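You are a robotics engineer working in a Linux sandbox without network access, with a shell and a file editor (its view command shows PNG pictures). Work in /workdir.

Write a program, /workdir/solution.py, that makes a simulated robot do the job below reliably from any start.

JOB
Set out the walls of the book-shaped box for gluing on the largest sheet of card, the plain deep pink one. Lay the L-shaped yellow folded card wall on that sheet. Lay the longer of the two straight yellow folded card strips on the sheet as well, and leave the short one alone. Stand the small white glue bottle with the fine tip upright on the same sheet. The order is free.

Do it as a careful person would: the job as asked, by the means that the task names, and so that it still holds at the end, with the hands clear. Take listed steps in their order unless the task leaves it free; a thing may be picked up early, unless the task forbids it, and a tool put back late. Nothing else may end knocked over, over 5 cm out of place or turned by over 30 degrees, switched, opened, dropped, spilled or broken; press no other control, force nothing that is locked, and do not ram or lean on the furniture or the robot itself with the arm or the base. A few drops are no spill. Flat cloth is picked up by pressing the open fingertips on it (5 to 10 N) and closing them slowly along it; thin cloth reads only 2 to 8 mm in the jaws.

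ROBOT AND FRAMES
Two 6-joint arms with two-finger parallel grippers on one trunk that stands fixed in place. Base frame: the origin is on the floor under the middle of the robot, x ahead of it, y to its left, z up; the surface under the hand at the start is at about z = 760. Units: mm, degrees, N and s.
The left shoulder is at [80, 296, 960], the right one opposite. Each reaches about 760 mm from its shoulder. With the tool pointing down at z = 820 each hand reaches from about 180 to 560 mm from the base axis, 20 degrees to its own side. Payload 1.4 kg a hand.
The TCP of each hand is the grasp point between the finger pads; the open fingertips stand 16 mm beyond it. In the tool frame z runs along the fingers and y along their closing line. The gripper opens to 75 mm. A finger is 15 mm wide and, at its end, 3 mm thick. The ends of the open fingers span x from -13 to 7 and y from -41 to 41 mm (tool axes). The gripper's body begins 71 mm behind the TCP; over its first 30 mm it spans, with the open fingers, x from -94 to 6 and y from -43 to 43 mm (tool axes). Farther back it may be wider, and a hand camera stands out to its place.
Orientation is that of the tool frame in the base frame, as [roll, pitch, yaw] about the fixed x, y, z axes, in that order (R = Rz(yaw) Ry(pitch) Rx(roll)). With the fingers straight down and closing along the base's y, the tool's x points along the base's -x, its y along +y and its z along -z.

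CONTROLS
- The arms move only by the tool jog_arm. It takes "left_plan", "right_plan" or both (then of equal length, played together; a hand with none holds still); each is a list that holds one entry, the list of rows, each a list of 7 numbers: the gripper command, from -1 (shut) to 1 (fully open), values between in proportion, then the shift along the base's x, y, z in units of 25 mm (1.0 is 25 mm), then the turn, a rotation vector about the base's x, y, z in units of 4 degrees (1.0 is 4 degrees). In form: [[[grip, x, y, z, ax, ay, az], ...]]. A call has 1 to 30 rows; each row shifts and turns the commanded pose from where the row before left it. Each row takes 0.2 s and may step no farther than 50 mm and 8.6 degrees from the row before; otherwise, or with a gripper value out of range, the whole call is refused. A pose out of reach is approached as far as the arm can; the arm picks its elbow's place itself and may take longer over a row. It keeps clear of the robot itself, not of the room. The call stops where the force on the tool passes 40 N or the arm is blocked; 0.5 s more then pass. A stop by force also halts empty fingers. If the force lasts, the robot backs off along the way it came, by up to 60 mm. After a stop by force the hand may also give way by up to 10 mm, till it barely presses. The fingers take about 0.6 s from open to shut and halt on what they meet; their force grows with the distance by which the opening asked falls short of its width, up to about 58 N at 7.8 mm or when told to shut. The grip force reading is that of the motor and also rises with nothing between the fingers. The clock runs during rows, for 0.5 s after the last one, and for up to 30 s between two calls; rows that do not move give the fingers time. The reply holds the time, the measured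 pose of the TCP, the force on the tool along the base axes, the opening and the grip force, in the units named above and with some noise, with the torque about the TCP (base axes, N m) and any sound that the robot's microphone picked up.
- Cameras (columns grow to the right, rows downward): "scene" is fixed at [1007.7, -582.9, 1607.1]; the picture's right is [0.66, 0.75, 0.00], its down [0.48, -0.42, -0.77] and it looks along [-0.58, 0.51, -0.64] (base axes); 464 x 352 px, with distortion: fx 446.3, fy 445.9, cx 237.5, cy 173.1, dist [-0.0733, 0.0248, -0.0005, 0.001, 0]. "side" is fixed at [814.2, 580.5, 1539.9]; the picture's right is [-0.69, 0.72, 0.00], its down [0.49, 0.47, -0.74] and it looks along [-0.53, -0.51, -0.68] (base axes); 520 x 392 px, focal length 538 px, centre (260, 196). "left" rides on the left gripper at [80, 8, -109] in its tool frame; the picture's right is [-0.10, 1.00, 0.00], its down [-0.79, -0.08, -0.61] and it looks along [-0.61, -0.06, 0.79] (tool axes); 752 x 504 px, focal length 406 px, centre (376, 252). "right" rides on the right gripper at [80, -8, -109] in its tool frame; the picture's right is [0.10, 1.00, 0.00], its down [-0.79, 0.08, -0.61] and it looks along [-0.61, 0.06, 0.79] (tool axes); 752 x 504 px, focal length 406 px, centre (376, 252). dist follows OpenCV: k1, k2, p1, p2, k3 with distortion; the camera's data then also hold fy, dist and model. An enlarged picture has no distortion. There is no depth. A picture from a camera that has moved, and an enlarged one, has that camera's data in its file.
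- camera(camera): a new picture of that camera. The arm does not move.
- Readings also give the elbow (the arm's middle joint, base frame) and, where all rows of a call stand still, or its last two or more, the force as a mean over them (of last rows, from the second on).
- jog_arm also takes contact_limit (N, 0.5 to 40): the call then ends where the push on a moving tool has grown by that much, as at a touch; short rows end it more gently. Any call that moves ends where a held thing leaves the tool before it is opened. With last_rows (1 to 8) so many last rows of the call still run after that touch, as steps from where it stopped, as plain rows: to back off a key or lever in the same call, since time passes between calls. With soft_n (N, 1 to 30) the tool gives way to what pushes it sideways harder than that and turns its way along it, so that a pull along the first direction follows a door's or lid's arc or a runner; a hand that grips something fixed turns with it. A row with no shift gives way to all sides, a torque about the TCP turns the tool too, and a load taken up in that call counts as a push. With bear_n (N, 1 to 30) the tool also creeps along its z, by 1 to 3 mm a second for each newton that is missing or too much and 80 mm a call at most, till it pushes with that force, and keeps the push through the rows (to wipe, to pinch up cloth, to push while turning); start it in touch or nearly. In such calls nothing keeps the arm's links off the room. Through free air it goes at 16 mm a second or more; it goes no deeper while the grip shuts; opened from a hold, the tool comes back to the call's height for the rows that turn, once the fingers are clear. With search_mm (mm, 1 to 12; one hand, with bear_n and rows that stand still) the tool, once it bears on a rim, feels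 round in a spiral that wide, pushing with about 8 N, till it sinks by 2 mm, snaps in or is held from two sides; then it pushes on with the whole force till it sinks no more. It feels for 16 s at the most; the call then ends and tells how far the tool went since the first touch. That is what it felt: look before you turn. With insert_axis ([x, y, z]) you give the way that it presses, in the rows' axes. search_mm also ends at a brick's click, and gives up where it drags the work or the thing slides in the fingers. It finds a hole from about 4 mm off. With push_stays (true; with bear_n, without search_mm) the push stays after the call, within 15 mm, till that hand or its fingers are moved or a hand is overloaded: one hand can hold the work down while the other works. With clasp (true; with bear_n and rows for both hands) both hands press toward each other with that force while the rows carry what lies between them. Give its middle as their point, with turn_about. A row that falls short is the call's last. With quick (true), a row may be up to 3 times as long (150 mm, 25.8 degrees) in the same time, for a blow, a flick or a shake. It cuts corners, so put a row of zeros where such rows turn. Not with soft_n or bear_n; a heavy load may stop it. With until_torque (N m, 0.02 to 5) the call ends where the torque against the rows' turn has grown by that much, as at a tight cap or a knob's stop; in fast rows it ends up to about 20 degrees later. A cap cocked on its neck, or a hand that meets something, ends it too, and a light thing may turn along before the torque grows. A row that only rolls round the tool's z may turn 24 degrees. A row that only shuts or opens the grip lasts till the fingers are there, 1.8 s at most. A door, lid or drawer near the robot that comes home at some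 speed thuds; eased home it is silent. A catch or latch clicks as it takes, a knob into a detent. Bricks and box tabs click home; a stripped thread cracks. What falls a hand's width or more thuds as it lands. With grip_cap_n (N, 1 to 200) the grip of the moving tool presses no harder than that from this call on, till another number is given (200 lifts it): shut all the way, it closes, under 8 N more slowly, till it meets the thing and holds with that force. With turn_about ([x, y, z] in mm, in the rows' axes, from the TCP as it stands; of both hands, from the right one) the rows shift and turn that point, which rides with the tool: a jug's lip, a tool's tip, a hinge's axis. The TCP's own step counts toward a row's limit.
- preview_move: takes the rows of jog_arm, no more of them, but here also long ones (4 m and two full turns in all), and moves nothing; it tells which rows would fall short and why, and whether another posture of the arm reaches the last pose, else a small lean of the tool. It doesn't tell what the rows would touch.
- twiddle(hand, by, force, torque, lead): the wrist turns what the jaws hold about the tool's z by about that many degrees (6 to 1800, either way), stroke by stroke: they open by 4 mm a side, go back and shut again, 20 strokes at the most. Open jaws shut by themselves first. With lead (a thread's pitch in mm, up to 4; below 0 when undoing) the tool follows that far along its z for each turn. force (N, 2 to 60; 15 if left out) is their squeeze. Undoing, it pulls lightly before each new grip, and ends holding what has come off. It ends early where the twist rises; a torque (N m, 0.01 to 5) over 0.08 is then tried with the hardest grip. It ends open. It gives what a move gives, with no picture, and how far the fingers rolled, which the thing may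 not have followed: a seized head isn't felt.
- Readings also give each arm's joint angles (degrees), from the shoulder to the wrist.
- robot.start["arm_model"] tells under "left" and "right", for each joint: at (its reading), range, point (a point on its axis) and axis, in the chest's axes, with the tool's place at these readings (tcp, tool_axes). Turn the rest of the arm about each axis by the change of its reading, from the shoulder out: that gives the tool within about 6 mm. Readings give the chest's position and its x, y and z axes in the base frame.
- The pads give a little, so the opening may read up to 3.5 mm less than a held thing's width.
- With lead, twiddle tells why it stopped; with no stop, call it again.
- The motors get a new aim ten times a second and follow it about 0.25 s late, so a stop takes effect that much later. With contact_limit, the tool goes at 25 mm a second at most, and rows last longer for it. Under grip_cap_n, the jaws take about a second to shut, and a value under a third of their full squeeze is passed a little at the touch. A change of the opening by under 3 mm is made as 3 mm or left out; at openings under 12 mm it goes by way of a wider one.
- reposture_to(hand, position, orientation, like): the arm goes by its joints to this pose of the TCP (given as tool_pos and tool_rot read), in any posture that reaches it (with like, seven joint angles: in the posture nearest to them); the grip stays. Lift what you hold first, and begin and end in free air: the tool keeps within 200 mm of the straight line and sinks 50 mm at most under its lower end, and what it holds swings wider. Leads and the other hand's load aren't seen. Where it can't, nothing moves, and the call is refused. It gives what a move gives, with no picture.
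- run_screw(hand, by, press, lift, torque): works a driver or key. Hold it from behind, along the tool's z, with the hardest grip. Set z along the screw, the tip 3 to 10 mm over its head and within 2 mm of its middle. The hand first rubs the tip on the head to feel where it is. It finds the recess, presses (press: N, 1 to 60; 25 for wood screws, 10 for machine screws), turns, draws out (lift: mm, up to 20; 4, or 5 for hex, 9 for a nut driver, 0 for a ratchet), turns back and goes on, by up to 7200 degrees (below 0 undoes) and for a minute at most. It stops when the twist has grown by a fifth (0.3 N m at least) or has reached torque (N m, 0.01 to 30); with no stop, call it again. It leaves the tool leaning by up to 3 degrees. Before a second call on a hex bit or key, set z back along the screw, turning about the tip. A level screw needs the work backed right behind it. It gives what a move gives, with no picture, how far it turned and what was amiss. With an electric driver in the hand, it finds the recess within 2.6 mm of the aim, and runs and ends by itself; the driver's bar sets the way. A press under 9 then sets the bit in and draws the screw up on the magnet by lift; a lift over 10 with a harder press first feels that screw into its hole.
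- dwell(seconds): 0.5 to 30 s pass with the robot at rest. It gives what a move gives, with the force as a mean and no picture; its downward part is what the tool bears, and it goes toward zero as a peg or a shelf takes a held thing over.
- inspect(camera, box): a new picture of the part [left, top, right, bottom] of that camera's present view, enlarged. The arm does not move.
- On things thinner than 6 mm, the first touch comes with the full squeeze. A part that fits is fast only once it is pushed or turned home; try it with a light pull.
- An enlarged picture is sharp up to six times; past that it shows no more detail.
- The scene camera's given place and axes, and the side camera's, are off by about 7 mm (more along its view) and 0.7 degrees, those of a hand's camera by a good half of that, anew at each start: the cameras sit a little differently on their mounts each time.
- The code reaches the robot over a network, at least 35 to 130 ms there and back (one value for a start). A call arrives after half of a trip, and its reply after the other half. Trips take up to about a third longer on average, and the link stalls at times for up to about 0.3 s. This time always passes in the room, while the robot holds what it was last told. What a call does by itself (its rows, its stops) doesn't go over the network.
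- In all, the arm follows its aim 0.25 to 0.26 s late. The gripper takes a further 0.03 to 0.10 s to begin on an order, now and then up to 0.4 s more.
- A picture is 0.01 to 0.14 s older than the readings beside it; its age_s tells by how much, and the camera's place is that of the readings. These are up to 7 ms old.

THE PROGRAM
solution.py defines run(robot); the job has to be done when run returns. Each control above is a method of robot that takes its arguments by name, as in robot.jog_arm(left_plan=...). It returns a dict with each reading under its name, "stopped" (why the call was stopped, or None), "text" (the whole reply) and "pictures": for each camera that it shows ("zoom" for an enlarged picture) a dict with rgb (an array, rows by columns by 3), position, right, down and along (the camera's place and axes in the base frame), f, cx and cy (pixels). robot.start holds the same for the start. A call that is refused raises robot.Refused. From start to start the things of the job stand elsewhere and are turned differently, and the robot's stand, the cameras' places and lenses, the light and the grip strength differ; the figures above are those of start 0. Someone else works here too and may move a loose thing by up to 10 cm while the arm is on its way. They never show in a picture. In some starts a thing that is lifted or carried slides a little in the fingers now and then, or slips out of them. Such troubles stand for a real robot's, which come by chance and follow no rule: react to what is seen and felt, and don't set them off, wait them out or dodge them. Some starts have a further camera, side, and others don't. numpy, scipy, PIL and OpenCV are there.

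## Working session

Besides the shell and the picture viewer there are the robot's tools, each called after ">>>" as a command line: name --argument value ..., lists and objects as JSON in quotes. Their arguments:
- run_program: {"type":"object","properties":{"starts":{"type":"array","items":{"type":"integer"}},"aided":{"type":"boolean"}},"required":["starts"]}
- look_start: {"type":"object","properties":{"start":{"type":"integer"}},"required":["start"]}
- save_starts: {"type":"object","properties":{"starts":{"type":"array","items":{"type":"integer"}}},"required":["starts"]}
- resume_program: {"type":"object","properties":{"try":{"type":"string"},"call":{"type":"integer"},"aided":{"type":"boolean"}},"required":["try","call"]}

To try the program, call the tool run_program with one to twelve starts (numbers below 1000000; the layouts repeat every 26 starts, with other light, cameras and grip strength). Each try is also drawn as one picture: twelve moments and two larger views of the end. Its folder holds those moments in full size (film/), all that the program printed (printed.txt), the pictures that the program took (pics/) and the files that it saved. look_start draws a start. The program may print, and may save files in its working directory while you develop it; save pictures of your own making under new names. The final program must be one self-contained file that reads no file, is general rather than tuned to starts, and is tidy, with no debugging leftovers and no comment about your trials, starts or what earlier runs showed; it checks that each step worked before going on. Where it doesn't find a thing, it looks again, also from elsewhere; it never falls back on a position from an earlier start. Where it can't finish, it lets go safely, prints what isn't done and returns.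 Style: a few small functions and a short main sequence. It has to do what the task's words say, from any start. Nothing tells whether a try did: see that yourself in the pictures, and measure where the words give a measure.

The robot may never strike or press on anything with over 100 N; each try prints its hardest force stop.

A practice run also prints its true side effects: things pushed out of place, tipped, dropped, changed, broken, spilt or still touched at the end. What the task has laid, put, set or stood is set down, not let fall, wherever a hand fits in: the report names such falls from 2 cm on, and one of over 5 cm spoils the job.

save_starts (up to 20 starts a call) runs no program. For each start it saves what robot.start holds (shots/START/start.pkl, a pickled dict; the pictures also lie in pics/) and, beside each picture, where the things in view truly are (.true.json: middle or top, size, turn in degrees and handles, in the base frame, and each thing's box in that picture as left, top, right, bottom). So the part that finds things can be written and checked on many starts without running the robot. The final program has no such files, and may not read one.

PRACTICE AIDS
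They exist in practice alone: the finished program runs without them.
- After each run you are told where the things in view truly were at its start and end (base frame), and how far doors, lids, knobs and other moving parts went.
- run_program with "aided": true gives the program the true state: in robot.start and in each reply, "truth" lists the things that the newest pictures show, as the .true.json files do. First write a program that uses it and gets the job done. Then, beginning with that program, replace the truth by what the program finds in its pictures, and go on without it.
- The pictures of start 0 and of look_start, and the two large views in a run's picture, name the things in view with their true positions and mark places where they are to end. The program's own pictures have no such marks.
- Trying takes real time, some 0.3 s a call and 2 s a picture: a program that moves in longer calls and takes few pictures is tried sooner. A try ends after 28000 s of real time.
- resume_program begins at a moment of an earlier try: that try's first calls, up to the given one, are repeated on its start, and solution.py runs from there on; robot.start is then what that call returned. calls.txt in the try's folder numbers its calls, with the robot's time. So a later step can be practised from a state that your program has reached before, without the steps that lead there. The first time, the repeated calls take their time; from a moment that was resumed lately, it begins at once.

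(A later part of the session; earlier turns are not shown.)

```bash
cd /workdir && cat src/5_plan.py src/6_act.py src/7_main.py; cat src/shadow.py src/truth.py 2>/dev/null || cat shadow.py truth.py
```

```text
# ---------------------------------------------------------------- planning

Move = namedtuple("Move", "arm thing grasp pitch spot")
PITCHES = np.array([0.0, 10.0, 18.0, 25.0, 31.0, 37.0])


def hand_balls(width):
    """Balls (x, y, z, radius) in the tool frame that fill the fingers, the body and the camera."""
    finger = np.array([(2, 3, 11, 5), (-8, 3, 11, 5), (1, 4, -3, 6), (-13, 4, -3, 6), (0, 7, -20, 8), (-22, 6, -20, 8),
                       (-2, 10, -42, 11), (-38, 8, -42, 11), (-2, 12, -62, 12), (-62, 8, -58, 10), (-88, 8, -68, 10)], float)
    finger[:, 1] += width / 2
    body = [(-8, 0, -85, 14), (-44, 0, -95, 24), (-84, 0, -85, 14), (-44, 0, -150, 40), (40, 0, -114, 9), (84, 0, -114, 21)]
    return np.vstack([body, finger, finger * (1, -1, 1, 1)])


def hand_in_room(hand, width):
    place, axes = frame(hand)
    balls = hand_balls(width)
    return place[..., None, :] + balls[:, :3] @ np.swapaxes(axes, -1, -2), balls[:, 3]


def self_clearance(hand):
    """Gap between the hand and the robot's platform, or between the hand's body and the desk."""
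    middles, radii = hand_in_room(hand, OPEN)
    outside = np.abs(middles - PLATFORM.mean(0)) - np.ptp(PLATFORM, axis=0) / 2
    platform = np.linalg.norm(np.maximum(outside, 0), axis=-1) - radii
    return np.minimum(platform.min(-1), (middles[..., :6, 2] - radii[:6]).min(-1) - TABLE)


def gap(middles, radii, filled):
    """Least distance between balls and upright posts; sets of either broadcast."""
    middles, filled = middles[..., :, None, :].astype(np.float32), filled[..., None, :, :].astype(np.float32)
    across = np.hypot(middles[..., 0] - filled[..., 0], middles[..., 1] - filled[..., 1]) - filled[..., 3]
    above = middles[..., 2] - TABLE - filled[..., 2]
    distance = np.hypot(np.maximum(across, 0), np.maximum(above, 0)) + np.minimum(np.maximum(across, above), 0)
    return (distance - radii[:, None].astype(np.float32)).min((-1, -2))


def posts_of(things):
    far_away = np.array([[-5000.0, 0, 0, 0]])
    return np.vstack([far_away] + [placed(thing.shape.posts, thing.pose) for thing in things])


def underside(shape, poses, height):
    """Balls along the bottom of a thing that is held at this height."""
    middles = placed(shape.posts[:, :3], poses[..., None, :])
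    middles[..., 2] = TABLE + height + shape.posts[:, 3]
    return middles, shape.posts[:, 3]


def grasp_pose(grasp, pitch, pose, level=TABLE):
    """The hand's pose for a grasp on a thing in that pose; the grasp's z is that of the fingertips."""
    tips = FINGERTIP * np.cos(np.radians(pitch)) + 5 * np.sin(np.radians(pitch))
    x, y, z = np.moveaxis(placed(grasp[..., :3], pose), -1, 0)
    return np.stack(np.broadcast_arrays(x, y, level + z + tips, grasp[..., 3] + pose[..., 2], pitch), -1)


def raised(hand, height):
    return hand + np.array([0, 0, height, 0, 0])


def backed_off(hand, distance=95.0):
    """The pose farther back along the fingers, from where the camera sees the grasp."""
    return np.concatenate([hand[..., :3] - distance * frame(hand)[1][..., 2], hand[..., 3:]], -1)


def rim_margin(shape, poses, sheet):
    """How far inside the sheet's edges a thing lies; below zero it hangs over."""
    corners = placed(np.vstack(shape.parts), poses[..., None, :])
    return -beyond_edge(corners, sheet).max(-1)


def risk(margin, scale):
    """A cost that is 1 at no margin and fades with it."""
    return np.exp(-np.maximum(margin / scale, 0)) - 2 * np.minimum(margin / scale, 0)


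def reach_cost(arm, hand, height):
    room = np.minimum(arm.kin.room(hand), arm.kin.room(raised(hand, height)))
    return np.where(room > 0, 0.6 * risk(room, 10), np.inf)


def pick_options(arms, thing, obstacles):
    """Grasps that an arm can reach without touching anything: (cost, arm, grasp, pitch)."""
    shape, options = thing.shape, []
    grasps = np.array([(*placed(g[:3], (0, 0, yaw)), g[3] + yaw) for g in shape.grasps for yaw in shape.turns])
    hands = grasp_pose(grasps[:, None], PITCHES, thing.pose)
    middles, radii = hand_in_room(hands, shape.opening)
    clear = np.min([gap(middles, radii, obstacles), gap(middles[..., :6, :], radii[:6], posts_of([thing])) + 5,
                    gap(*hand_in_room(backed_off(hands), OPEN), obstacles),
                    self_clearance(hands) - 5, self_clearance(backed_off(hands)) - 5], axis=0)
    off_centre = np.linalg.norm(grasps[:, :2] - shape.posts[:, :2].mean(0), axis=1)[:, None]
    cost = 3 * risk(clear, 5) + (off_centre / 100) ** 2 + (PITCHES / 60) ** 2
    for arm in arms:
        total = cost + reach_cost(arm, hands, 100) + np.where(arm.kin.room(backed_off(hands)) > 0, 0, np.inf)
        options += [(total[g, p], arm, grasps[g], PITCHES[p]) for g, p in np.argwhere(total < 12)]
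    return options


def sheet_spots(shape, sheet):
    """Poses on the sheet, with the cost of their nearness to its edges."""
    step = 10 if len(shape.turns) < 3 else 16
    poses = box(np.arange(-80, 81, step), np.arange(-128, 129, 16), np.arange(0, 360, 15 if len(shape.turns) < 3 else 30))
    poses = placed(poses, sheet) + (0, 0, sheet[2])
    margin = rim_margin(shape, poses, sheet)
    return poses[margin > -12], 3 * risk(margin[margin > -12], 8)


def best_moves(arms, thing, others, sheet, count):
    """The cheapest ways to move one thing, each to a different spot: (costs, moves)."""
    obstacles = posts_of(others)
    spots, cost = sheet_spots(thing.shape, sheet)
    cost = cost + 3 * risk(gap(*underside(thing.shape, spots, 0), obstacles), 7)
    spots, cost = spots[cost < 14], cost[cost < 14]
    options = sorted(pick_options(arms, thing, obstacles), key=lambda option: option[0])[:160]
    if not options or not len(spots):
        return np.zeros(0), []
    table = np.array([base + reach_cost(arm, grasp_pose(grasp, pitch, spots), 70) for base, arm, grasp, pitch in options])
    cost = cost + table.min(0)
    found = {}
    for s in np.argsort(cost)[:int(np.isfinite(cost).sum())]:
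        _, arm, grasp, pitch = options[np.argmin(table[:, s])]
        kind = (*np.round(spots[s, :2] / 8), round(spots[s, 2]) % 360 if len(thing.shape.turns) < 3 else 0)
        found.setdefault(kind, (cost[s], Move(arm, thing, grasp, pitch, spots[s])))
        if len(found) == count:
            break
    moves = [move for _, move in found.values()]
    if not moves:
        return np.zeros(0), []
    clear = gap(*hand_in_room(place_hands(moves), thing.shape.opening), obstacles)
    cost = np.array([cost for cost, _ in found.values()])
    return cost + 3 * risk(clear, 7) + lift_cost(swept(moves), others), moves


def place_hands(moves):
    return np.array([grasp_pose(move.grasp, move.pitch, move.spot, SHEET_Z) for move in moves])


def way(move, count):
    """Poses of the hand and of the thing along the way to the spot."""
    start, end = grasp_pose(move.grasp, move.pitch, move.thing.pose), place_hands([move])[0]
    hands = move.arm.kin.path(start, end, np.linspace(0, 1, count))
    poses = np.column_stack([hands[:, :2], hands[:, 3] - move.grasp[3]])
    poses[:, :2] = placed(-move.grasp[:2], poses)
    return hands, poses


def swept(moves):
    """For each move, some points that the thing passes over."""
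    points = moves[0].thing.shape.posts[::-2, :2]
    return np.float32([placed(points, way(move, 14)[1][:, None]).reshape(-1, 2) for move in moves])


def lift_cost(points, things):
    """The cost of lifting a thing over others: the higher it is carried, the worse a slip would be."""
    tall = np.float32([post for thing in things for post in placed(thing.shape.posts[::2], thing.pose) if post[2] > 30])
    tall = tall.reshape(-1, 4)
    near = np.hypot(points[..., :1] - tall[:, 0], points[..., 1:] - tall[:, 1]) < 42
    return ((near * (tall[:, 2] - 15)).max((1, 2), initial=0) / 45) ** 2


def crowding(earlier, later):
    """The cost of each pair of moves for how near the later one comes to the thing set down before."""
    shape, spots = later[0].thing.shape, np.array([move.spot for move in later])
    bottom, hands = underside(shape, spots, 0), hand_in_room(place_hands(later), shape.opening)
    points, costs = swept(later), []
    for move in earlier:
        standing = [Thing(move.thing.shape, move.spot)]
        gaps = gap(*bottom, posts_of(standing)), gap(*hands, posts_of(standing))
        costs.append(3 * risk(np.array(gaps), 7).sum(0) + lift_cost(points, standing))
    return np.array(costs)


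def plan_in_order(arms, todo, done, sheet):
    """The cheapest set of moves for these things in this order: (cost, moves)."""
    lists = [best_moves(arms, thing, done + todo[i + 1:], sheet, 200) for i, thing in enumerate(todo)]
    if not all(moves for _, moves in lists):
        return np.inf, []
    total = sum(np.ix_(*[costs.astype(np.float32) for costs, _ in lists]))
    for a, b in combinations(range(len(todo)), 2):
        total += np.expand_dims(crowding(lists[a][1], lists[b][1]), [i for i in range(len(todo)) if i not in (a, b)])
    best = np.unravel_index(np.argmin(total), total.shape)
    return total[best], [moves[i] for i, (_, moves) in zip(best, lists)]


def carry_height(move, obstacles):
    """The lowest height at which the thing and the hand pass everything on the way."""
    hands, poses = way(move, 25)
    for height in (18, 26, 34, 42, 50, 60, 70, 85, 100):
        clear = np.minimum(gap(*underside(move.thing.shape, poses, height), obstacles),
                           gap(*hand_in_room(raised(hands, height), 30), obstacles))
        if clear.min() > 10:
            break
    return height


def plan(arms, todo, done, sheet):
    """Moves for all things still to be set out, so that each leaves room for the later ones."""
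    best = np.inf, []
    for order in permutations(todo):
        best = min(best, plan_in_order(arms, list(order), done, sheet), key=first)
        if best[0] < 0.7 * len(todo):
            break
    return best


def next_move(arms, todo, done, sheet):
    cost, moves = plan(arms, todo, done, sheet) if todo else (np.inf, [])
    if not moves:
        raise Trouble("no way to go on is found")
    return moves[0]


# ---------------------------------------------------------------- moving a thing

def close_look(rig, scene, move):
    """The thing's pose as the hand sees it from just above; all things must still be where they were."""
    close = Map([rig.look(move.arm.side)], scene.sheet, 3.0 * len(scene.maps))
    everything = np.vstack([placed(np.vstack(thing.shape.parts), thing.pose) + TABLE * UP for thing in scene.things])
    everything = np.vstack([everything, sheet_corners(scene.sheet, 30)])
    fresh = [Map([view], scene.sheet) for view in (rig.zoom(camera, everything) for camera in rig.fixed) if view]
    for thing in scene.things:
        maps = [chart.without(apart(scene.things, [thing]), thing.shape.colour) for chart in [close, *fresh, *scene.maps]]
        _, seen = refined(maps, thing, (3, 1.5, 0.75))
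        scores, known = np.array([chart.match(seen) for chart in maps[:1 + len(fresh)]]).T
        gone = scores.sum() < -0.15 or thing is move.thing and scores[0] < 0.1 * known[0] - 0.02
        if gone or np.linalg.norm((seen.pose - thing.pose)[:2]) > 20:
            raise Trouble(f"the {thing.shape.name} is no longer where it was seen")
        if thing is move.thing:
            target = seen
    return target


def pick(rig, scene, move):
    """Takes hold of the thing; gives the move with the thing's pose as seen from close by."""
    arm, shape = move.arm, move.thing.shape
    above = backed_off(grasp_pose(move.grasp, move.pitch, move.thing.pose))
    arm.opening = OPEN
    travel(rig, arm, raised(above, max(TRAVEL_Z - above[2], 0)))
    arm.reach(above, tolerance=4)
    move = move._replace(thing=close_look(rig, scene, move))
    hand = grasp_pose(move.grasp, move.pitch, move.thing.pose)
    arm.grip(shape.opening)
    arm.reach(raised(hand, 40), 20.0, 2.5)
    arm.reach(hand, 10.0)
    arm.grip(0, grip_cap_n=shape.squeeze)
    arm.jog([[0] * 6] * 4)
    return move


def check_hold(move):
    least, most = move.thing.shape.held
    if not least < move.arm.width < most:
        raise Trouble(f"the {move.thing.shape.name} is not in the fingers as it should be")


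def lower(arm, z):
    """Sinks straight down, without the sideways corrections that would drag the sheet."""
    for _ in range(3):
        hand = arm.hand()
        if hand[2] > z + 2:
            arm.move(np.array([*hand[:2], z + 0.5, *hand[3:]]), 6.0)


def put(move, obstacles):
    """Carries the thing as low as the obstacles allow and lowers it on to its spot."""
    arm, height, target = move.arm, carry_height(move, obstacles), place_hands([move])[0]
    steps = [(raised(arm.hand(), height), 10.0, 4), (raised(target, height), 18.0, 4), (raised(target, 9), 8.0, 2)]
    for hand, step, tolerance in steps:
        check_hold(move)
        arm.reach(hand, step, tolerance)
    lower(arm, target[2])


def let_go(move):
    """Lowers what may still be held to the desk, opens slowly and draws the hand up."""
    arm, shape = move.arm, move.thing.shape
    if arm.opening == 0:
        with suppress(Trouble):
            check_hold(move)
            lower(arm, place_hands([move])[0][2] + 3)
        arm.grip(shape.opening, 8)
    with suppress(Trouble):
        arm.move(raised(arm.hand(), 25), 10.0)
    arm.rise(TRAVEL_Z, 20.0)


def transfer(rig, scene, move):
    obstacles = posts_of(apart(scene.things, [move.thing]))
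    try:
        put(pick(rig, scene, move), obstacles)
    finally:
        let_go(move)


# ---------------------------------------------------------------- the job

def is_set_out(thing, sheet):
    """Whether a thing is on the sheet, as near as the cameras can tell; the bottle has to stand."""
    overhang = 2 if thing.shape is BOTTLE else 10
    return thing.shape is not FALLEN_BOTTLE and rim_margin(thing.shape, thing.pose, sheet) > -overhang


def run(robot):
    rig, sheet, done = Rig(robot), None, []
    for _ in range(ROUNDS):
        try:
            scene = survey(rig, calibrate(rig) if sheet is None else sheet)
            sheet = scene.sheet
            wanted = [thing for thing in scene.things if thing.shape is not SHORT_STRIP]
            done = [thing for thing in wanted if is_set_out(thing, sheet)]
            todo = [thing for thing in wanted if not is_set_out(thing, sheet)]
            if len(done) == len(WAYS_TO_LIE):
                break
            transfer(rig, scene, next_move(list(rig.arms.values()), todo[::-1], apart(scene.things, todo), sheet))
        except (Trouble, robot.Refused) as trouble:
            print(f"Looking again: {trouble}.")
    for arm in rig.arms.values():
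        with suppress(Trouble, robot.Refused):
            arm.park()
    left = {shapes[0].name for shapes in WAYS_TO_LIE} - {thing.shape.name for thing in done}
    print(f"Not seen to be on the sheet: {', '.join(sorted(left))}." if left else "All three things are on the sheet.")


import pickle, time, traceback, sys
np.set_printoptions(precision=1, suppress=True, linewidth=200)
class Spy:
    def __init__(s, robot):
        s.robot, s.start, s.truth, s.Refused = robot, robot.start, {}, robot.Refused
        s.note(robot.start)
    def note(s, r):
        for t in r.get('truth', []):
            if t['name'] != 'yellow fold': s.truth[t['name']] = t
    def __getattr__(s, name):
        def call(**kw):
            r = getattr(s.robot, name)(**kw); s.note(r); return r
        return call
LOG = []; TAG = ['calib']; NOTES = []; STATE = {}
def note(*a): NOTES.append(' '.join(str(x) for x in a))
_view = Rig.view
def logged(self, camera, picture):
    v = _view(self, camera, picture)
    small = dict(picture); small['rgb'] = cv2.imencode('.png', picture['rgb'])[1]
    LOG.append(dict(camera=camera, picture=small, eye=v.eye, axes=v.axes, open=np.packbits(v.open), tag=TAG[0], truth=dict(self.robot.truth), joints=v.joints, reading=v.tool, width=self.arms[camera].width if v.joints else None, sheet=STATE.get('sheet')))
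    return v
Rig.view = logged
KEY = {'L': 'wall', 'l': 'strip', 'g': 'bottle', 's': 'short'}
def error(rig, thing, sheet):
    T = true_things(rig.robot.truth.values()); k = KEY[thing.shape.name[0]]
    if k not in T or 'sheet' not in T: return f'{k} {thing.pose.round()}'
    true = T['sheet'].copy(); true[2] = sheet[2] + wrap(true[2] - sheet[2], 180)
    d = thing.pose - np.array([*placed(relative(T[k].pose[:2], true), sheet), T[k].pose[2]])
    d[2] = 0 if k == 'bottle' else wrap(d[2], 180 if k == 'strip' else 360)
    return f"{k}{'*' if thing.shape is LEANING_STRIP or thing.shape is FALLEN_BOTTLE else ''} {d.round()}"
_adjust = adjust
def adjust(rig, views, sheet):
    sheet, off = _adjust(rig, views, sheet); note('calib', sheet, off, [a.offsets for a in rig.arms.values()]); return sheet, off
_survey = survey
def survey(rig, sheet):
    STATE['n'] = STATE.get('n', -1) + 1; TAG[0] = f"survey{STATE['n']}"; STATE['sheet'] = sheet; STATE['rig'] = rig
    scene = _survey(rig, sheet); STATE['sheet'] = scene.sheet
    note(TAG[0], 't%.0f' % rig.reply['time'], len(scene.maps), 'maps', scene.sheet, *[error(rig, t, scene.sheet) + ' m%.0f' % rim_margin(t.shape, t.pose, scene.sheet) for t in scene.things])
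    return scene
_transfer = transfer
def transfer(rig, scene, move):
    TAG[0] = f"move{STATE['n']} {KEY[move.thing.shape.name[0]]}"; note(TAG[0], move.arm.side, move.grasp, move.pitch, move.spot)
    try: _transfer(rig, scene, move)
    except Trouble as t: note('  TROUBLE', t, 't%.0f' % rig.reply['time']); raise
_close = close_look
def close_look(rig, scene, move):
    t = _close(rig, scene, move); note('  close', (t.pose - move.thing.pose).round(1), error(rig, t, scene.sheet)); return t
_check = check_hold
def check_hold(move):
    STATE.setdefault('w', []).append(move.arm.width); _check(move)
_let = let_go
def let_go(move):
    rig = STATE['rig']; note('  let go', STATE.pop('w', []), move.arm.width, (move.arm.hand() - place_hands([move])[0])[:3], rig.reply[move.arm.side + '_contact_force'])
    if move.arm.opening == 0: rig.look(move.arm.side)
    _let(move)
_run = run
def run(robot):
    try: _run(Spy(robot))
    finally:
        pickle.dump(LOG, open('log.pkl', 'wb')); open('notes.txt', 'w').write('\n'.join(NOTES) + '\n')

def true_things(truth):
    T = {t['name']: t for t in truth}
    out = {}
    if 'fine-tip glue bottle' in T:
        t = T['fine-tip glue bottle']; out['bottle'] = Thing(BOTTLE, np.array([*t['centre'][:2], 0.]))
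    if 'long folded card strip' in T:
        t = T['long folded card strip']; flat = t['tilt'] > 70
        out['strip'] = Thing(STRIP if flat else LEANING_STRIP, np.array([*placed(np.array([-6., -3.]), (*t['centre'][:2], t['yaw'])), t['yaw'] + (0 if flat else 180)]))
    if 'folded card corner' in T:
        t = T['folded card corner']; out['wall'] = Thing(WALL, np.array([*t['centre'][:2], t['yaw']]))
    if 'sheet of card' in T:
        t = T['sheet of card']; out['sheet'] = np.array([*t['centre'][:2], t['yaw']])
    return out
```

>>> run_program --starts '[103,104,105,106,107,108,109,110,111,112,113,114]' --aided true

```text
start 103: the program ran to its end; ended at 44 s after 39 calls; force stops 0; side effects: none; picture: runs/009_start103/film.png
truly, at the start (base frame, mm): folded card corner middle [293.0, -38.0, 769.0], turned 3.0 degrees; sheet of card middle [530.0, -150.0, 762.0], turned 0.0 degrees; long folded card strip middle [356.0, -187.0, 768.0], turned 0.0 degrees; fine-tip glue bottle middle [229.0, -312.0, 801.0], turned -48.0 degrees; yellow fold middle [294.0, 44.0, 791.0], turned to 0.0 degrees (shut -8.0, open 21.0); yellow fold middle [331.0, 46.0, 801.0], turned to 0.0 degrees (shut -8.0, open 21.0); yellow fold middle [295.0, 44.0, 786.0], turned to 0.0 degrees (shut -6.0, open 14.0); yellow fold middle [333.0, 45.0, 793.0], turned to 0.0 degrees (shut -6.0, open 14.0); yellow fold middle [257.0, 43.0, 782.0], turned to 0.0 degrees (shut -5.0, open 16.0); yellow fold middle [296.0, 44.0, 780.0], turned to 0.0 degrees (shut -6.0, open 12.0); yellow fold middle [258.0, 43.0, 779.0], turned to 0.0 degrees (shut -6.0, open 14.0); yellow fold middle [232.0, 6.0, 782.0], turned to 0.0 degrees (shut -4.0, open 15.0); yellow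 fold middle [334.0, 46.0, 785.0], turned to 0.0 degrees (shut -6.0, open 12.0); yellow fold middle [258.0, 43.0, 775.0], turned to 0.0 degrees (shut -6.0, open 12.0); yellow fold middle [296.0, 44.0, 775.0], turned to 0.0 degrees (shut -5.0, open 10.0); yellow fold middle [232.0, 6.0, 780.0], turned to 0.0 degrees (shut -6.0, open 14.0)
truly, at the end (base frame, mm): folded card corner middle [293.0, -38.0, 769.0], turned 3.0 degrees; sheet of card middle [530.0, -150.0, 762.0], turned 0.0 degrees; long folded card strip middle [356.0, -187.0, 768.0], turned 0.0 degrees; fine-tip glue bottle middle [229.0, -312.0, 801.0], turned -48.0 degrees; yellow fold middle [356.0, -176.0, 768.0], turned to -1.7 degrees (shut -51.0, open 125.0); yellow fold middle [350.0, -174.0, 768.0], turned to -2.6 degrees (shut -25.0, open 151.0); yellow fold middle [356.0, -182.0, 768.0], turned to -0.0 degrees (shut -49.0, open 127.0); yellow fold middle [356.0, -192.0, 768.0], turned to -0.5 degrees (shut -47.0, open 129.0); yellow fold middle [356.0, -197.0, 768.0], turned to -0.0 degrees (shut -45.0, open 131.0); yellow fold middle [357.0, -202.0, 768.0], turned to -0.0 degrees (shut -43.0, open 133.0); yellow fold middle [331.0, 46.0, 801.0], turned to 0.0 degrees (shut -8.0, open 21.0); yellow fold middle [350.0, -207.0, 767.0], turned to -0.0 degrees (shut -41.0, open 135.0); yellow fold middle [333.0, 45.0, 793.0], turned to 0.0 degrees (shut -6.0, open 14.0); yellow fold middle [334.0, 46.0, 785.0], turned to 0.0 degrees (shut -6.0, open 12.0); yellow fold middle [334.0, 45.0, 778.0], turned to 0.0 degrees (shut -5.0, open 10.0); yellow fold middle [334.0, 46.0, 772.0], turned to 0.0 degrees (shut -5.0, open 9.0)
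truly, parts that move: yellow fold turns from -8 (shut) to 21 (open) degrees: 0 at the start, 0 to 0 on the way, 0 at the end; yellow fold turns from -8 (shut) to 21 (open) degrees: 0 at the start, 0 to 0 on the way, 0 at the end; yellow fold turns from -6 (shut) to 14 (open) degrees: 0 at the start, 0 to 0 on the way, 0 at the end; yellow fold turns from -6 (shut) to 14 (open) degrees: 0 at the start, 0 to 0 on the way, 0 at the end; yellow fold turns from -5 (shut) to 16 (open) degrees: 0 at the start, 0 to 0 on the way, 0 at the end; yellow fold turns from -6 (shut) to 12 (open) degrees: 0 at the start, 0 to 0 on the way, 0 at the end; yellow fold turns from -6 (shut) to 14 (open) degrees: 0 at the start, 0 to 0 on the way, 0 at the end; yellow fold turns from -4 (shut) to 15 (open) degrees: 0 at the start, 0 to 0 on the way, 0 at the end
Looking again: row 3 steps farther than a row can; nothing moved.
Looking again: row 3 steps farther than a row can; nothing moved.
Looking again: row 3 steps farther than a row can; nothing moved.
Looking again: row 3 steps farther than a row can; nothing moved.
Looking again: row 3 steps farther than a row can; nothing moved.
Looking again: row 3 steps farther than a row can; nothing moved.
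Looking again: row 3 steps farther than a row can; nothing moved.
Looking again: row 3 steps farther than a row can; nothing moved.
Looking again: row 3 steps farther than a row can; nothing moved.
Looking again: row 3 steps farther than a row can; nothing moved.
Looking again: row 3 steps farther than a row can; nothing moved.
Looking again: row 3 steps farther than a row can; nothing moved.
Looking again: row 3 steps farther than a row can; nothing moved.
Looking again: row 3 steps farther than a row can; nothing moved.
Not seen to be on the sheet: L-shaped wall, glue bottle, long strip.

start 104: the program ran to its end; ended at 534 s after 296 calls; force stops 0; side effects: none; picture: runs/009_start104/film.png
truly, at the start (base frame, mm): folded card corner middle [330.0, 368.0, 770.0], turned 125.0 degrees; sheet of card middle [530.0, 50.0, 762.0], turned 0.0 degrees; long folded card strip middle [356.0, 13.0, 768.0], turned 0.0 degrees; fine-tip glue bottle middle [369.0, -58.0, 801.0], turned -161.0 degrees; yellow fold middle [267.0, -3.0, 766.0], turned to 0.0 degrees (shut -40.0, open 40.0); yellow fold middle [267.0, 2.0, 766.0], turned to -0.1 degrees (shut -40.0, open 40.0); yellow fold middle [267.0, 7.0, 767.0], turned to -0.1 degrees (shut -40.0, open 40.0); yellow fold middle [267.0, 13.0, 767.0], turned to -0.1 degrees (shut -40.0, open 40.0); yellow fold middle [267.0, 18.0, 767.0], turned to -0.0 degrees (shut -40.0, open 40.0); yellow fold middle [267.0, 23.0, 767.0], turned to 0.0 degrees (shut -40.0, open 40.0); yellow fold middle [350.0, -7.0, 767.0], turned to -0.0 degrees (shut -41.0, open 135.0); yellow fold middle [357.0, -2.0, 768.0], turned to -0.0 degrees (shut -43.0, open 133.0); yellow fold middle [356.0, 3.0, 768.0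], turned to -0.0 degrees (shut -45.0, open 131.0); yellow fold middle [356.0, 8.0, 768.0], turned to -0.5 degrees (shut -47.0, open 129.0); yellow fold middle [356.0, 18.0, 768.0], turned to -0.0 degrees (shut -49.0, open 127.0); yellow fold middle [350.0, 26.0, 768.0], turned to -2.6 degrees (shut -25.0, open 151.0)
truly, at the end (base frame, mm): folded card corner middle [330.0, 368.0, 770.0], turned 125.0 degrees; sheet of card middle [530.0, 50.0, 762.0], turned 0.0 degrees; long folded card strip middle [356.0, 13.0, 768.0], turned 0.0 degrees; fine-tip glue bottle middle [369.0, -58.0, 801.0], turned -161.0 degrees; yellow fold middle [236.0, 593.0, 765.0], turned to 0.0 degrees (shut -40.0, open 40.0); yellow fold middle [243.0, 593.0, 765.0], turned to -0.0 degrees (shut -40.0, open 40.0); yellow fold middle [250.0, 593.0, 765.0], turned to 0.0 degrees (shut -40.0, open 40.0); yellow fold middle [237.0, 357.0, 793.0], turned to 0.0 degrees (shut -6.0, open 14.0); yellow fold middle [257.0, 593.0, 765.0], turned to -0.0 degrees (shut -40.0, open 40.0); yellow fold middle [265.0, 593.0, 765.0], turned to 0.0 degrees (shut -40.0, open 40.0); yellow fold middle [272.0, 593.0, 765.0], turned to -0.0 degrees (shut -40.0, open 40.0); yellow fold middle [237.0, 358.0, 778.0], turned to 0.0 degrees (shut -5.0, open 10.0); yellow fold middle [229.0, 650.0, 765.0], turned to 0.0 degrees (shut -67.0, open 109.0); yellow fold middle [236.0, 650.0, 765.0], turned to 0.0 degrees (shut -67.0, open 109.0); yellow fold middle [243.0, 650.0, 765.0], turned to -0.0 degrees (shut -67.0, open 109.0); yellow fold middle [237.0, 358.0, 767.0], turned to 0.0 degrees (shut -4.0, open 7.0)
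truly, parts that move: yellow fold turns from -40 (shut) to 40 (open) degrees: 0 at the start, -0.1 to 0 on the way, 0 at the end; yellow fold turns from -40 (shut) to 40 (open) degrees: -0.1 at the start, -0.1 to -0.1 on the way, -0.1 at the end; yellow fold turns from -40 (shut) to 40 (open) degrees: -0 at the start, -0 to -0 on the way, -0 at the end; yellow fold turns from -41 (shut) to 135 (open) degrees: -0 at the start, -0 to -0 on the way, -0 at the end; yellow fold turns from -43 (shut) to 133 (open) degrees: -0 at the start, -0 to -0 on the way, -0 at the end; yellow fold turns from -45 (shut) to 131 (open) degrees: -0 at the start, -0 to -0 on the way, -0 at the end; yellow fold turns from -47 (shut) to 129 (open) degrees: -0.5 at the start, -0.5 to -0.5 on the way, -0.5 at the end; yellow fold turns from -49 (shut) to 127 (open) degrees: -0 at the start, -0 to -0 on the way, -0 at the end
Looking again: the L-shaped wall is no longer where it was seen.
Looking again: no way to go on is found.
Looking again: no way to go on is found.
Looking again: no way to go on is found.
Looking again: the L-shaped wall is no longer where it was seen.
Looking again: no way to go on is found.
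Looking again: no way to go on is found.
Looking again: no way to go on is found.
Looking again: no way to go on is found.
Looking again: no way to go on is found.
Looking again: no way to go on is found.
Looking again: no way to go on is found.
Looking again: no way to go on is found.
Looking again: no way to go on is found.
Not seen to be on the sheet: L-shaped wall, glue bottle, long strip.

start 105: the program ran to its end; ended at 193 s after 151 calls; force stops 0; side effects: none; picture: runs/009_start105/film.png
truly, at the start (base frame, mm): folded card corner middle [322.0, 117.0, 769.0], turned 25.0 degrees; sheet of card middle [530.0, -50.0, 762.0], turned 0.0 degrees; long folded card strip middle [356.0, -87.0, 768.0], turned 0.0 degrees; fine-tip glue bottle middle [338.0, -161.0, 801.0], turned -10.0 degrees; yellow fold middle [350.0, -107.0, 767.0], turned to -0.0 degrees (shut -41.0, open 135.0); yellow fold middle [357.0, -102.0, 768.0], turned to -0.0 degrees (shut -43.0, open 133.0); yellow fold middle [356.0, -97.0, 768.0], turned to -0.0 degrees (shut -45.0, open 131.0); yellow fold middle [356.0, -92.0, 768.0], turned to -0.5 degrees (shut -47.0, open 129.0); yellow fold middle [292.0, 37.0, 805.0], turned to 0.0 degrees (shut -9.0, open 23.0); yellow fold middle [271.0, 86.0, 794.0], turned to 0.0 degrees (shut -9.0, open 23.0); yellow fold middle [356.0, -82.0, 768.0], turned to -0.0 degrees (shut -49.0, open 127.0); yellow fold middle [271.0, 86.0, 788.0], turned to 0.0 degrees (shut -7.0, open 15.0); yellow fold middle [294.0, 36.0, 797.0], turned to 0.0 degrees (shut -7.0, open 15.0); yellow fold middle [356.0, -76.0, 768.0], turned to -1.7 degrees (shut -51.0, open 125.0); yellow fold middle [350.0, -74.0, 768.0], turned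 to -2.6 degrees (shut -25.0, open 151.0); yellow fold middle [271.0, 85.0, 782.0], turned to 0.0 degrees (shut -6.0, open 14.0)
truly, at the end (base frame, mm): folded card corner middle [520.0, -15.0, 771.0], turned 0.0 degrees; sheet of card middle [530.0, -50.0, 762.0], turned 0.0 degrees; long folded card strip middle [537.0, -158.0, 769.0], turned 1.0 degrees; fine-tip glue bottle middle [552.0, -62.0, 803.0], turned -70.0 degrees; yellow fold middle [229.0, 550.0, 765.0], turned to 0.0 degrees (shut -67.0, open 109.0); yellow fold middle [236.0, 493.0, 765.0], turned to 0.0 degrees (shut -40.0, open 40.0); yellow fold middle [236.0, 550.0, 765.0], turned to 0.0 degrees (shut -67.0, open 109.0); yellow fold middle [243.0, 550.0, 765.0], turned to -0.0 degrees (shut -67.0, open 109.0); yellow fold middle [250.0, 493.0, 765.0], turned to 0.0 degrees (shut -40.0, open 40.0); short folded card strip middle [250.0, 550.0, 765.0], turned -90.0 degrees; yellow fold middle [257.0, 550.0, 765.0], turned to 0.0 degrees (shut -67.0, open 109.0); yellow fold middle [264.0, 493.0, 765.0], turned to 0.0 degrees (shut -40.0, open 40.0); yellow fold middle [265.0, 550.0, 765.0], turned to -0.0 degrees (shut -67.0, open 109.0); yellow fold middle [272.0, 550.0, 765.0], turned to 0.0 degrees (shut -67.0, open 109.0); yellow fold middle [279.0, 550.0, 765.0], turned to 0.0 degrees (shut -67.0, open 109.0); card blank middle [475.0, -410.0, 760.0], turned -88.0 degrees
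truly, parts that move: yellow fold turns from -41 (shut) to 135 (open) degrees: -0 at the start, -0 to -0 on the way, -0 at the end; yellow fold turns from -43 (shut) to 133 (open) degrees: -0 at the start, -0 to -0 on the way, -0 at the end; yellow fold turns from -45 (shut) to 131 (open) degrees: -0 at the start, -0 to -0 on the way, -0 at the end; yellow fold turns from -47 (shut) to 129 (open) degrees: -0.5 at the start, -0.5 to -0.5 on the way, -0.5 at the end; yellow fold turns from -9 (shut) to 23 (open) degrees: 0 at the start, 0 to 0 on the way, 0 at the end; yellow fold turns from -9 (shut) to 23 (open) degrees: 0 at the start, 0 to 0 on the way, 0 at the end; yellow fold turns from -49 (shut) to 127 (open) degrees: -0 at the start, -0 to -0 on the way, -0 at the end; yellow fold turns from -7 (shut) to 15 (open) degrees: 0 at the start, 0 to 0 on the way, 0 at the end
All three things are on the sheet.

start 106: the program ran to its end; ended at 208 s after 149 calls; force stops 0; side effects: none; picture: runs/009_start106/film.png
truly, at the start (base frame, mm): folded card corner middle [314.0, 174.0, 769.0], turned 28.0 degrees; sheet of card middle [530.0, 50.0, 762.0], turned 0.0 degrees; long folded card strip middle [356.0, 13.0, 768.0], turned 0.0 degrees; fine-tip glue bottle middle [241.0, -103.0, 801.0], turned -24.0 degrees; yellow fold middle [313.0, 267.0, 801.0], turned to 0.0 degrees (shut -8.0, open 21.0); yellow fold middle [314.0, 267.0, 793.0], turned to 0.0 degrees (shut -6.0, open 14.0); yellow fold middle [280.0, 250.0, 791.0], turned to 0.0 degrees (shut -8.0, open 21.0); yellow fold middle [350.0, -7.0, 767.0], turned to -0.0 degrees (shut -41.0, open 135.0); yellow fold middle [281.0, 250.0, 786.0], turned to 0.0 degrees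 (shut -6.0, open 14.0); yellow fold middle [357.0, -2.0, 768.0], turned to -0.0 degrees (shut -43.0, open 133.0); yellow fold middle [356.0, 3.0, 768.0], turned to -0.0 degrees (shut -45.0, open 131.0); yellow fold middle [315.0, 267.0, 778.0], turned to 0.0 degrees (shut -5.0, open 10.0); yellow fold middle [356.0, 8.0, 768.0], turned to -0.5 degrees (shut -47.0, open 129.0); yellow fold middle [267.0, -3.0, 766.0], turned to 0.0 degrees (shut -40.0, open 40.0); yellow fold middle [265.0, 141.0, 794.0], turned to 0.0 degrees (shut -9.0, open 23.0); yellow fold middle [267.0, 2.0, 766.0], turned to -0.1 degrees (shut -40.0, open 40.0)
truly, at the end (base frame, mm): folded card corner middle [523.0, 77.0, 771.0], turned 2.0 degrees; sheet of card middle [528.0, 47.0, 762.0], turned 1.0 degrees; long folded card strip middle [539.0, -56.0, 769.0], turned 0.0 degrees; fine-tip glue bottle middle [567.0, 59.0, 803.0], turned 97.0 degrees; yellow fold middle [236.0, 650.0, 765.0], turned to 0.0 degrees (shut -67.0, open 109.0); short folded card strip middle [250.0, 650.0, 765.0], turned -90.0 degrees; yellow fold middle [264.0, 650.0, 765.0], turned to -0.0 degrees (shut -67.0, open 109.0); yellow fold middle [279.0, 650.0, 765.0], turned to 0.0 degrees (shut -67.0, open 109.0)
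truly, parts that move: yellow fold turns from -8 (shut) to 21 (open) degrees: 0 at the start, 0 to 0 on the way, 0 at the end; yellow fold turns from -6 (shut) to 14 (open) degrees: 0 at the start, 0 to 0 on the way, 0 at the end; yellow fold turns from -8 (shut) to 21 (open) degrees: 0 at the start, 0 to 0 on the way, 0 at the end; yellow fold turns from -41 (shut) to 135 (open) degrees: -0 at the start, -0 to -0 on the way, -0 at the end; yellow fold turns from -6 (shut) to 14 (open) degrees: 0 at the start, 0 to 0 on the way, 0 at the end; yellow fold turns from -43 (shut) to 133 (open) degrees: -0 at the start, -0 to -0 on the way, -0 at the end; yellow fold turns from -45 (shut) to 131 (open) degrees: -0 at the start, -0 to -0 on the way, -0 at the end; yellow fold turns from -5 (shut) to 10 (open) degrees: 0 at the start, 0 to 0 on the way, 0 at the end
All three things are on the sheet.

start 107: the program ran to its end; ended at 236 s after 164 calls; force stops 0; side effects: none; picture: runs/009_start107/film.png
truly, at the start (base frame, mm): folded card corner middle [356.0, 219.0, 769.0], turned -179.0 degrees; sheet of card middle [580.0, 0.0, 762.0], turned 0.0 degrees; long folded card strip middle [406.0, -37.0, 768.0], turned 0.0 degrees; fine-tip glue bottle middle [399.0, -197.0, 801.0], turned 92.0 degrees; yellow fold middle [315.0, 137.0, 801.0], turned to 0.0 degrees (shut -8.0, open 21.0); yellow fold middle [313.0, 137.0, 793.0], turned to 0.0 degrees (shut -6.0, open 14.0); yellow fold middle [313.0, 137.0, 785.0], turned to 0.0 degrees (shut -6.0, open 12.0); yellow fold middle [312.0, 137.0, 778.0], turned to 0.0 degrees (shut -5.0, open 10.0); yellow fold middle [352.0, 137.0, 791.0], turned to 0.0 degrees (shut -8.0, open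 21.0); yellow fold middle [351.0, 137.0, 786.0], turned to 0.0 degrees (shut -6.0, open 14.0); yellow fold middle [312.0, 137.0, 772.0], turned to 0.0 degrees (shut -5.0, open 9.0); yellow fold middle [350.0, 137.0, 780.0], turned to 0.0 degrees (shut -6.0, open 12.0); yellow fold middle [312.0, 137.0, 767.0], turned to 0.0 degrees (shut -4.0, open 7.0); yellow fold middle [350.0, 137.0, 775.0], turned to 0.0 degrees (shut -5.0, open 10.0); yellow fold middle [312.0, 137.0, 762.0], turned to 0.0 degrees (shut -4.0, open 6.0); yellow fold middle [317.0, -53.0, 766.0], turned to 0.0 degrees (shut -40.0, open 40.0)
truly, at the end (base frame, mm): folded card corner middle [588.0, 60.0, 771.0], turned -89.0 degrees; sheet of card middle [580.0, 0.0, 762.0], turned 0.0 degrees; long folded card strip middle [518.0, -26.0, 769.0], turned 90.0 degrees; fine-tip glue bottle middle [616.0, -96.0, 803.0], turned 31.0 degrees; yellow fold middle [286.0, 600.0, 765.0], turned to 0.0 degrees (shut -67.0, open 109.0); short folded card strip middle [300.0, 600.0, 765.0], turned -90.0 degrees; yellow fold middle [315.0, 600.0, 765.0], turned to -0.0 degrees (shut -67.0, open 109.0); yellow fold middle [329.0, 600.0, 765.0], turned to 0.0 degrees (shut -67.0, open 109.0)
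truly, parts that move: yellow fold turns from -8 (shut) to 21 (open) degrees: 0 at the start, 0 to 0 on the way, 0 at the end; yellow fold turns from -6 (shut) to 14 (open) degrees: 0 at the start, 0 to 0 on the way, 0 at the end; yellow fold turns from -6 (shut) to 12 (open) degrees: 0 at the start, 0 to 0 on the way, 0 at the end; yellow fold turns from -5 (shut) to 10 (open) degrees: 0 at the start, 0 to 0 on the way, 0 at the end; yellow fold turns from -8 (shut) to 21 (open) degrees: 0 at the start, 0 to 0 on the way, 0 at the end; yellow fold turns from -6 (shut) to 14 (open) degrees: 0 at the start, 0 to 0 on the way, 0 at the end; yellow fold turns from -5 (shut) to 9 (open) degrees: 0 at the start, 0 to 0 on the way, 0 at the end; yellow fold turns from -6 (shut) to 12 (open) degrees: 0 at the start, 0 to 0 on the way, 0 at the end
All three things are on the sheet.

start 108: the program ran to its end; ended at 204 s after 161 calls; force stops 0; side effects: none; picture: runs/009_start108/film.png
truly, at the start (base frame, mm): folded card corner middle [359.0, 37.0, 769.0], turned 93.0 degrees; sheet of card middle [580.0, -100.0, 762.0], turned 0.0 degrees; long folded card strip middle [406.0, -137.0, 768.0], turned 0.0 degrees; fine-tip glue bottle middle [389.0, -313.0, 801.0], turned -101.0 degrees; yellow fold middle [275.0, 75.0, 801.0], turned to 0.0 degrees (shut -8.0, open 21.0); yellow fold middle [276.0, 38.0, 791.0], turned to 0.0 degrees (shut -8.0, open 21.0); yellow fold middle [277.0, 39.0, 786.0], turned to 0.0 degrees (shut -6.0, open 14.0); yellow fold middle [275.0, 76.0, 793.0], turned to 0.0 degrees (shut -6.0, open 14.0); yellow fold middle [278.0, 1.0, 782.0], turned to 0.0 degrees (shut -5.0, open 16.0); yellow fold middle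 [276.0, 39.0, 780.0], turned to 0.0 degrees (shut -6.0, open 12.0); yellow fold middle [278.0, 1.0, 779.0], turned to 0.0 degrees (shut -6.0, open 14.0); yellow fold middle [275.0, 77.0, 785.0], turned to 0.0 degrees (shut -6.0, open 12.0); yellow fold middle [277.0, 40.0, 775.0], turned to 0.0 degrees (shut -5.0, open 10.0); yellow fold middle [278.0, 2.0, 775.0], turned to 0.0 degrees (shut -6.0, open 12.0); yellow fold middle [315.0, -24.0, 782.0], turned to 0.0 degrees (shut -4.0, open 15.0); yellow fold middle [278.0, 2.0, 772.0], turned to 0.0 degrees (shut -5.0, open 9.0)
truly, at the end (base frame, mm): folded card corner middle [570.0, -68.0, 771.0], turned 1.0 degrees; sheet of card middle [580.0, -101.0, 762.0], turned 0.0 degrees; long folded card strip middle [591.0, -208.0, 769.0], turned 0.0 degrees; fine-tip glue bottle middle [566.0, -99.0, 803.0], turned -131.0 degrees; yellow fold middle [286.0, 500.0, 765.0], turned to 0.0 degrees (shut -67.0, open 109.0); short folded card strip middle [300.0, 500.0, 765.0], turned -90.0 degrees; yellow fold middle [314.0, 500.0, 765.0], turned to -0.0 degrees (shut -67.0, open 109.0); yellow fold middle [329.0, 500.0, 765.0], turned to 0.0 degrees (shut -67.0, open 109.0)
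truly, parts that move: yellow fold turns from -8 (shut) to 21 (open) degrees: 0 at the start, 0 to 0 on the way, 0 at the end; yellow fold turns from -8 (shut) to 21 (open) degrees: 0 at the start, 0 to 0 on the way, 0 at the end; yellow fold turns from -6 (shut) to 14 (open) degrees: 0 at the start, 0 to 0 on the way, 0 at the end; yellow fold turns from -6 (shut) to 14 (open) degrees: 0 at the start, 0 to 0 on the way, 0 at the end; yellow fold turns from -5 (shut) to 16 (open) degrees: 0 at the start, 0 to 0 on the way, 0 at the end; yellow fold turns from -6 (shut) to 12 (open) degrees: 0 at the start, 0 to 0 on the way, 0 at the end; yellow fold turns from -6 (shut) to 14 (open) degrees: 0 at the start, 0 to 0 on the way, 0 at the end; yellow fold turns from -6 (shut) to 12 (open) degrees: 0 at the start, 0 to 0 on the way, 0 at the end
All three things are on the sheet.

start 109: the program ran to its end; ended at 205 s after 158 calls; force stops 0; side effects: none; picture: runs/009_start109/film.png
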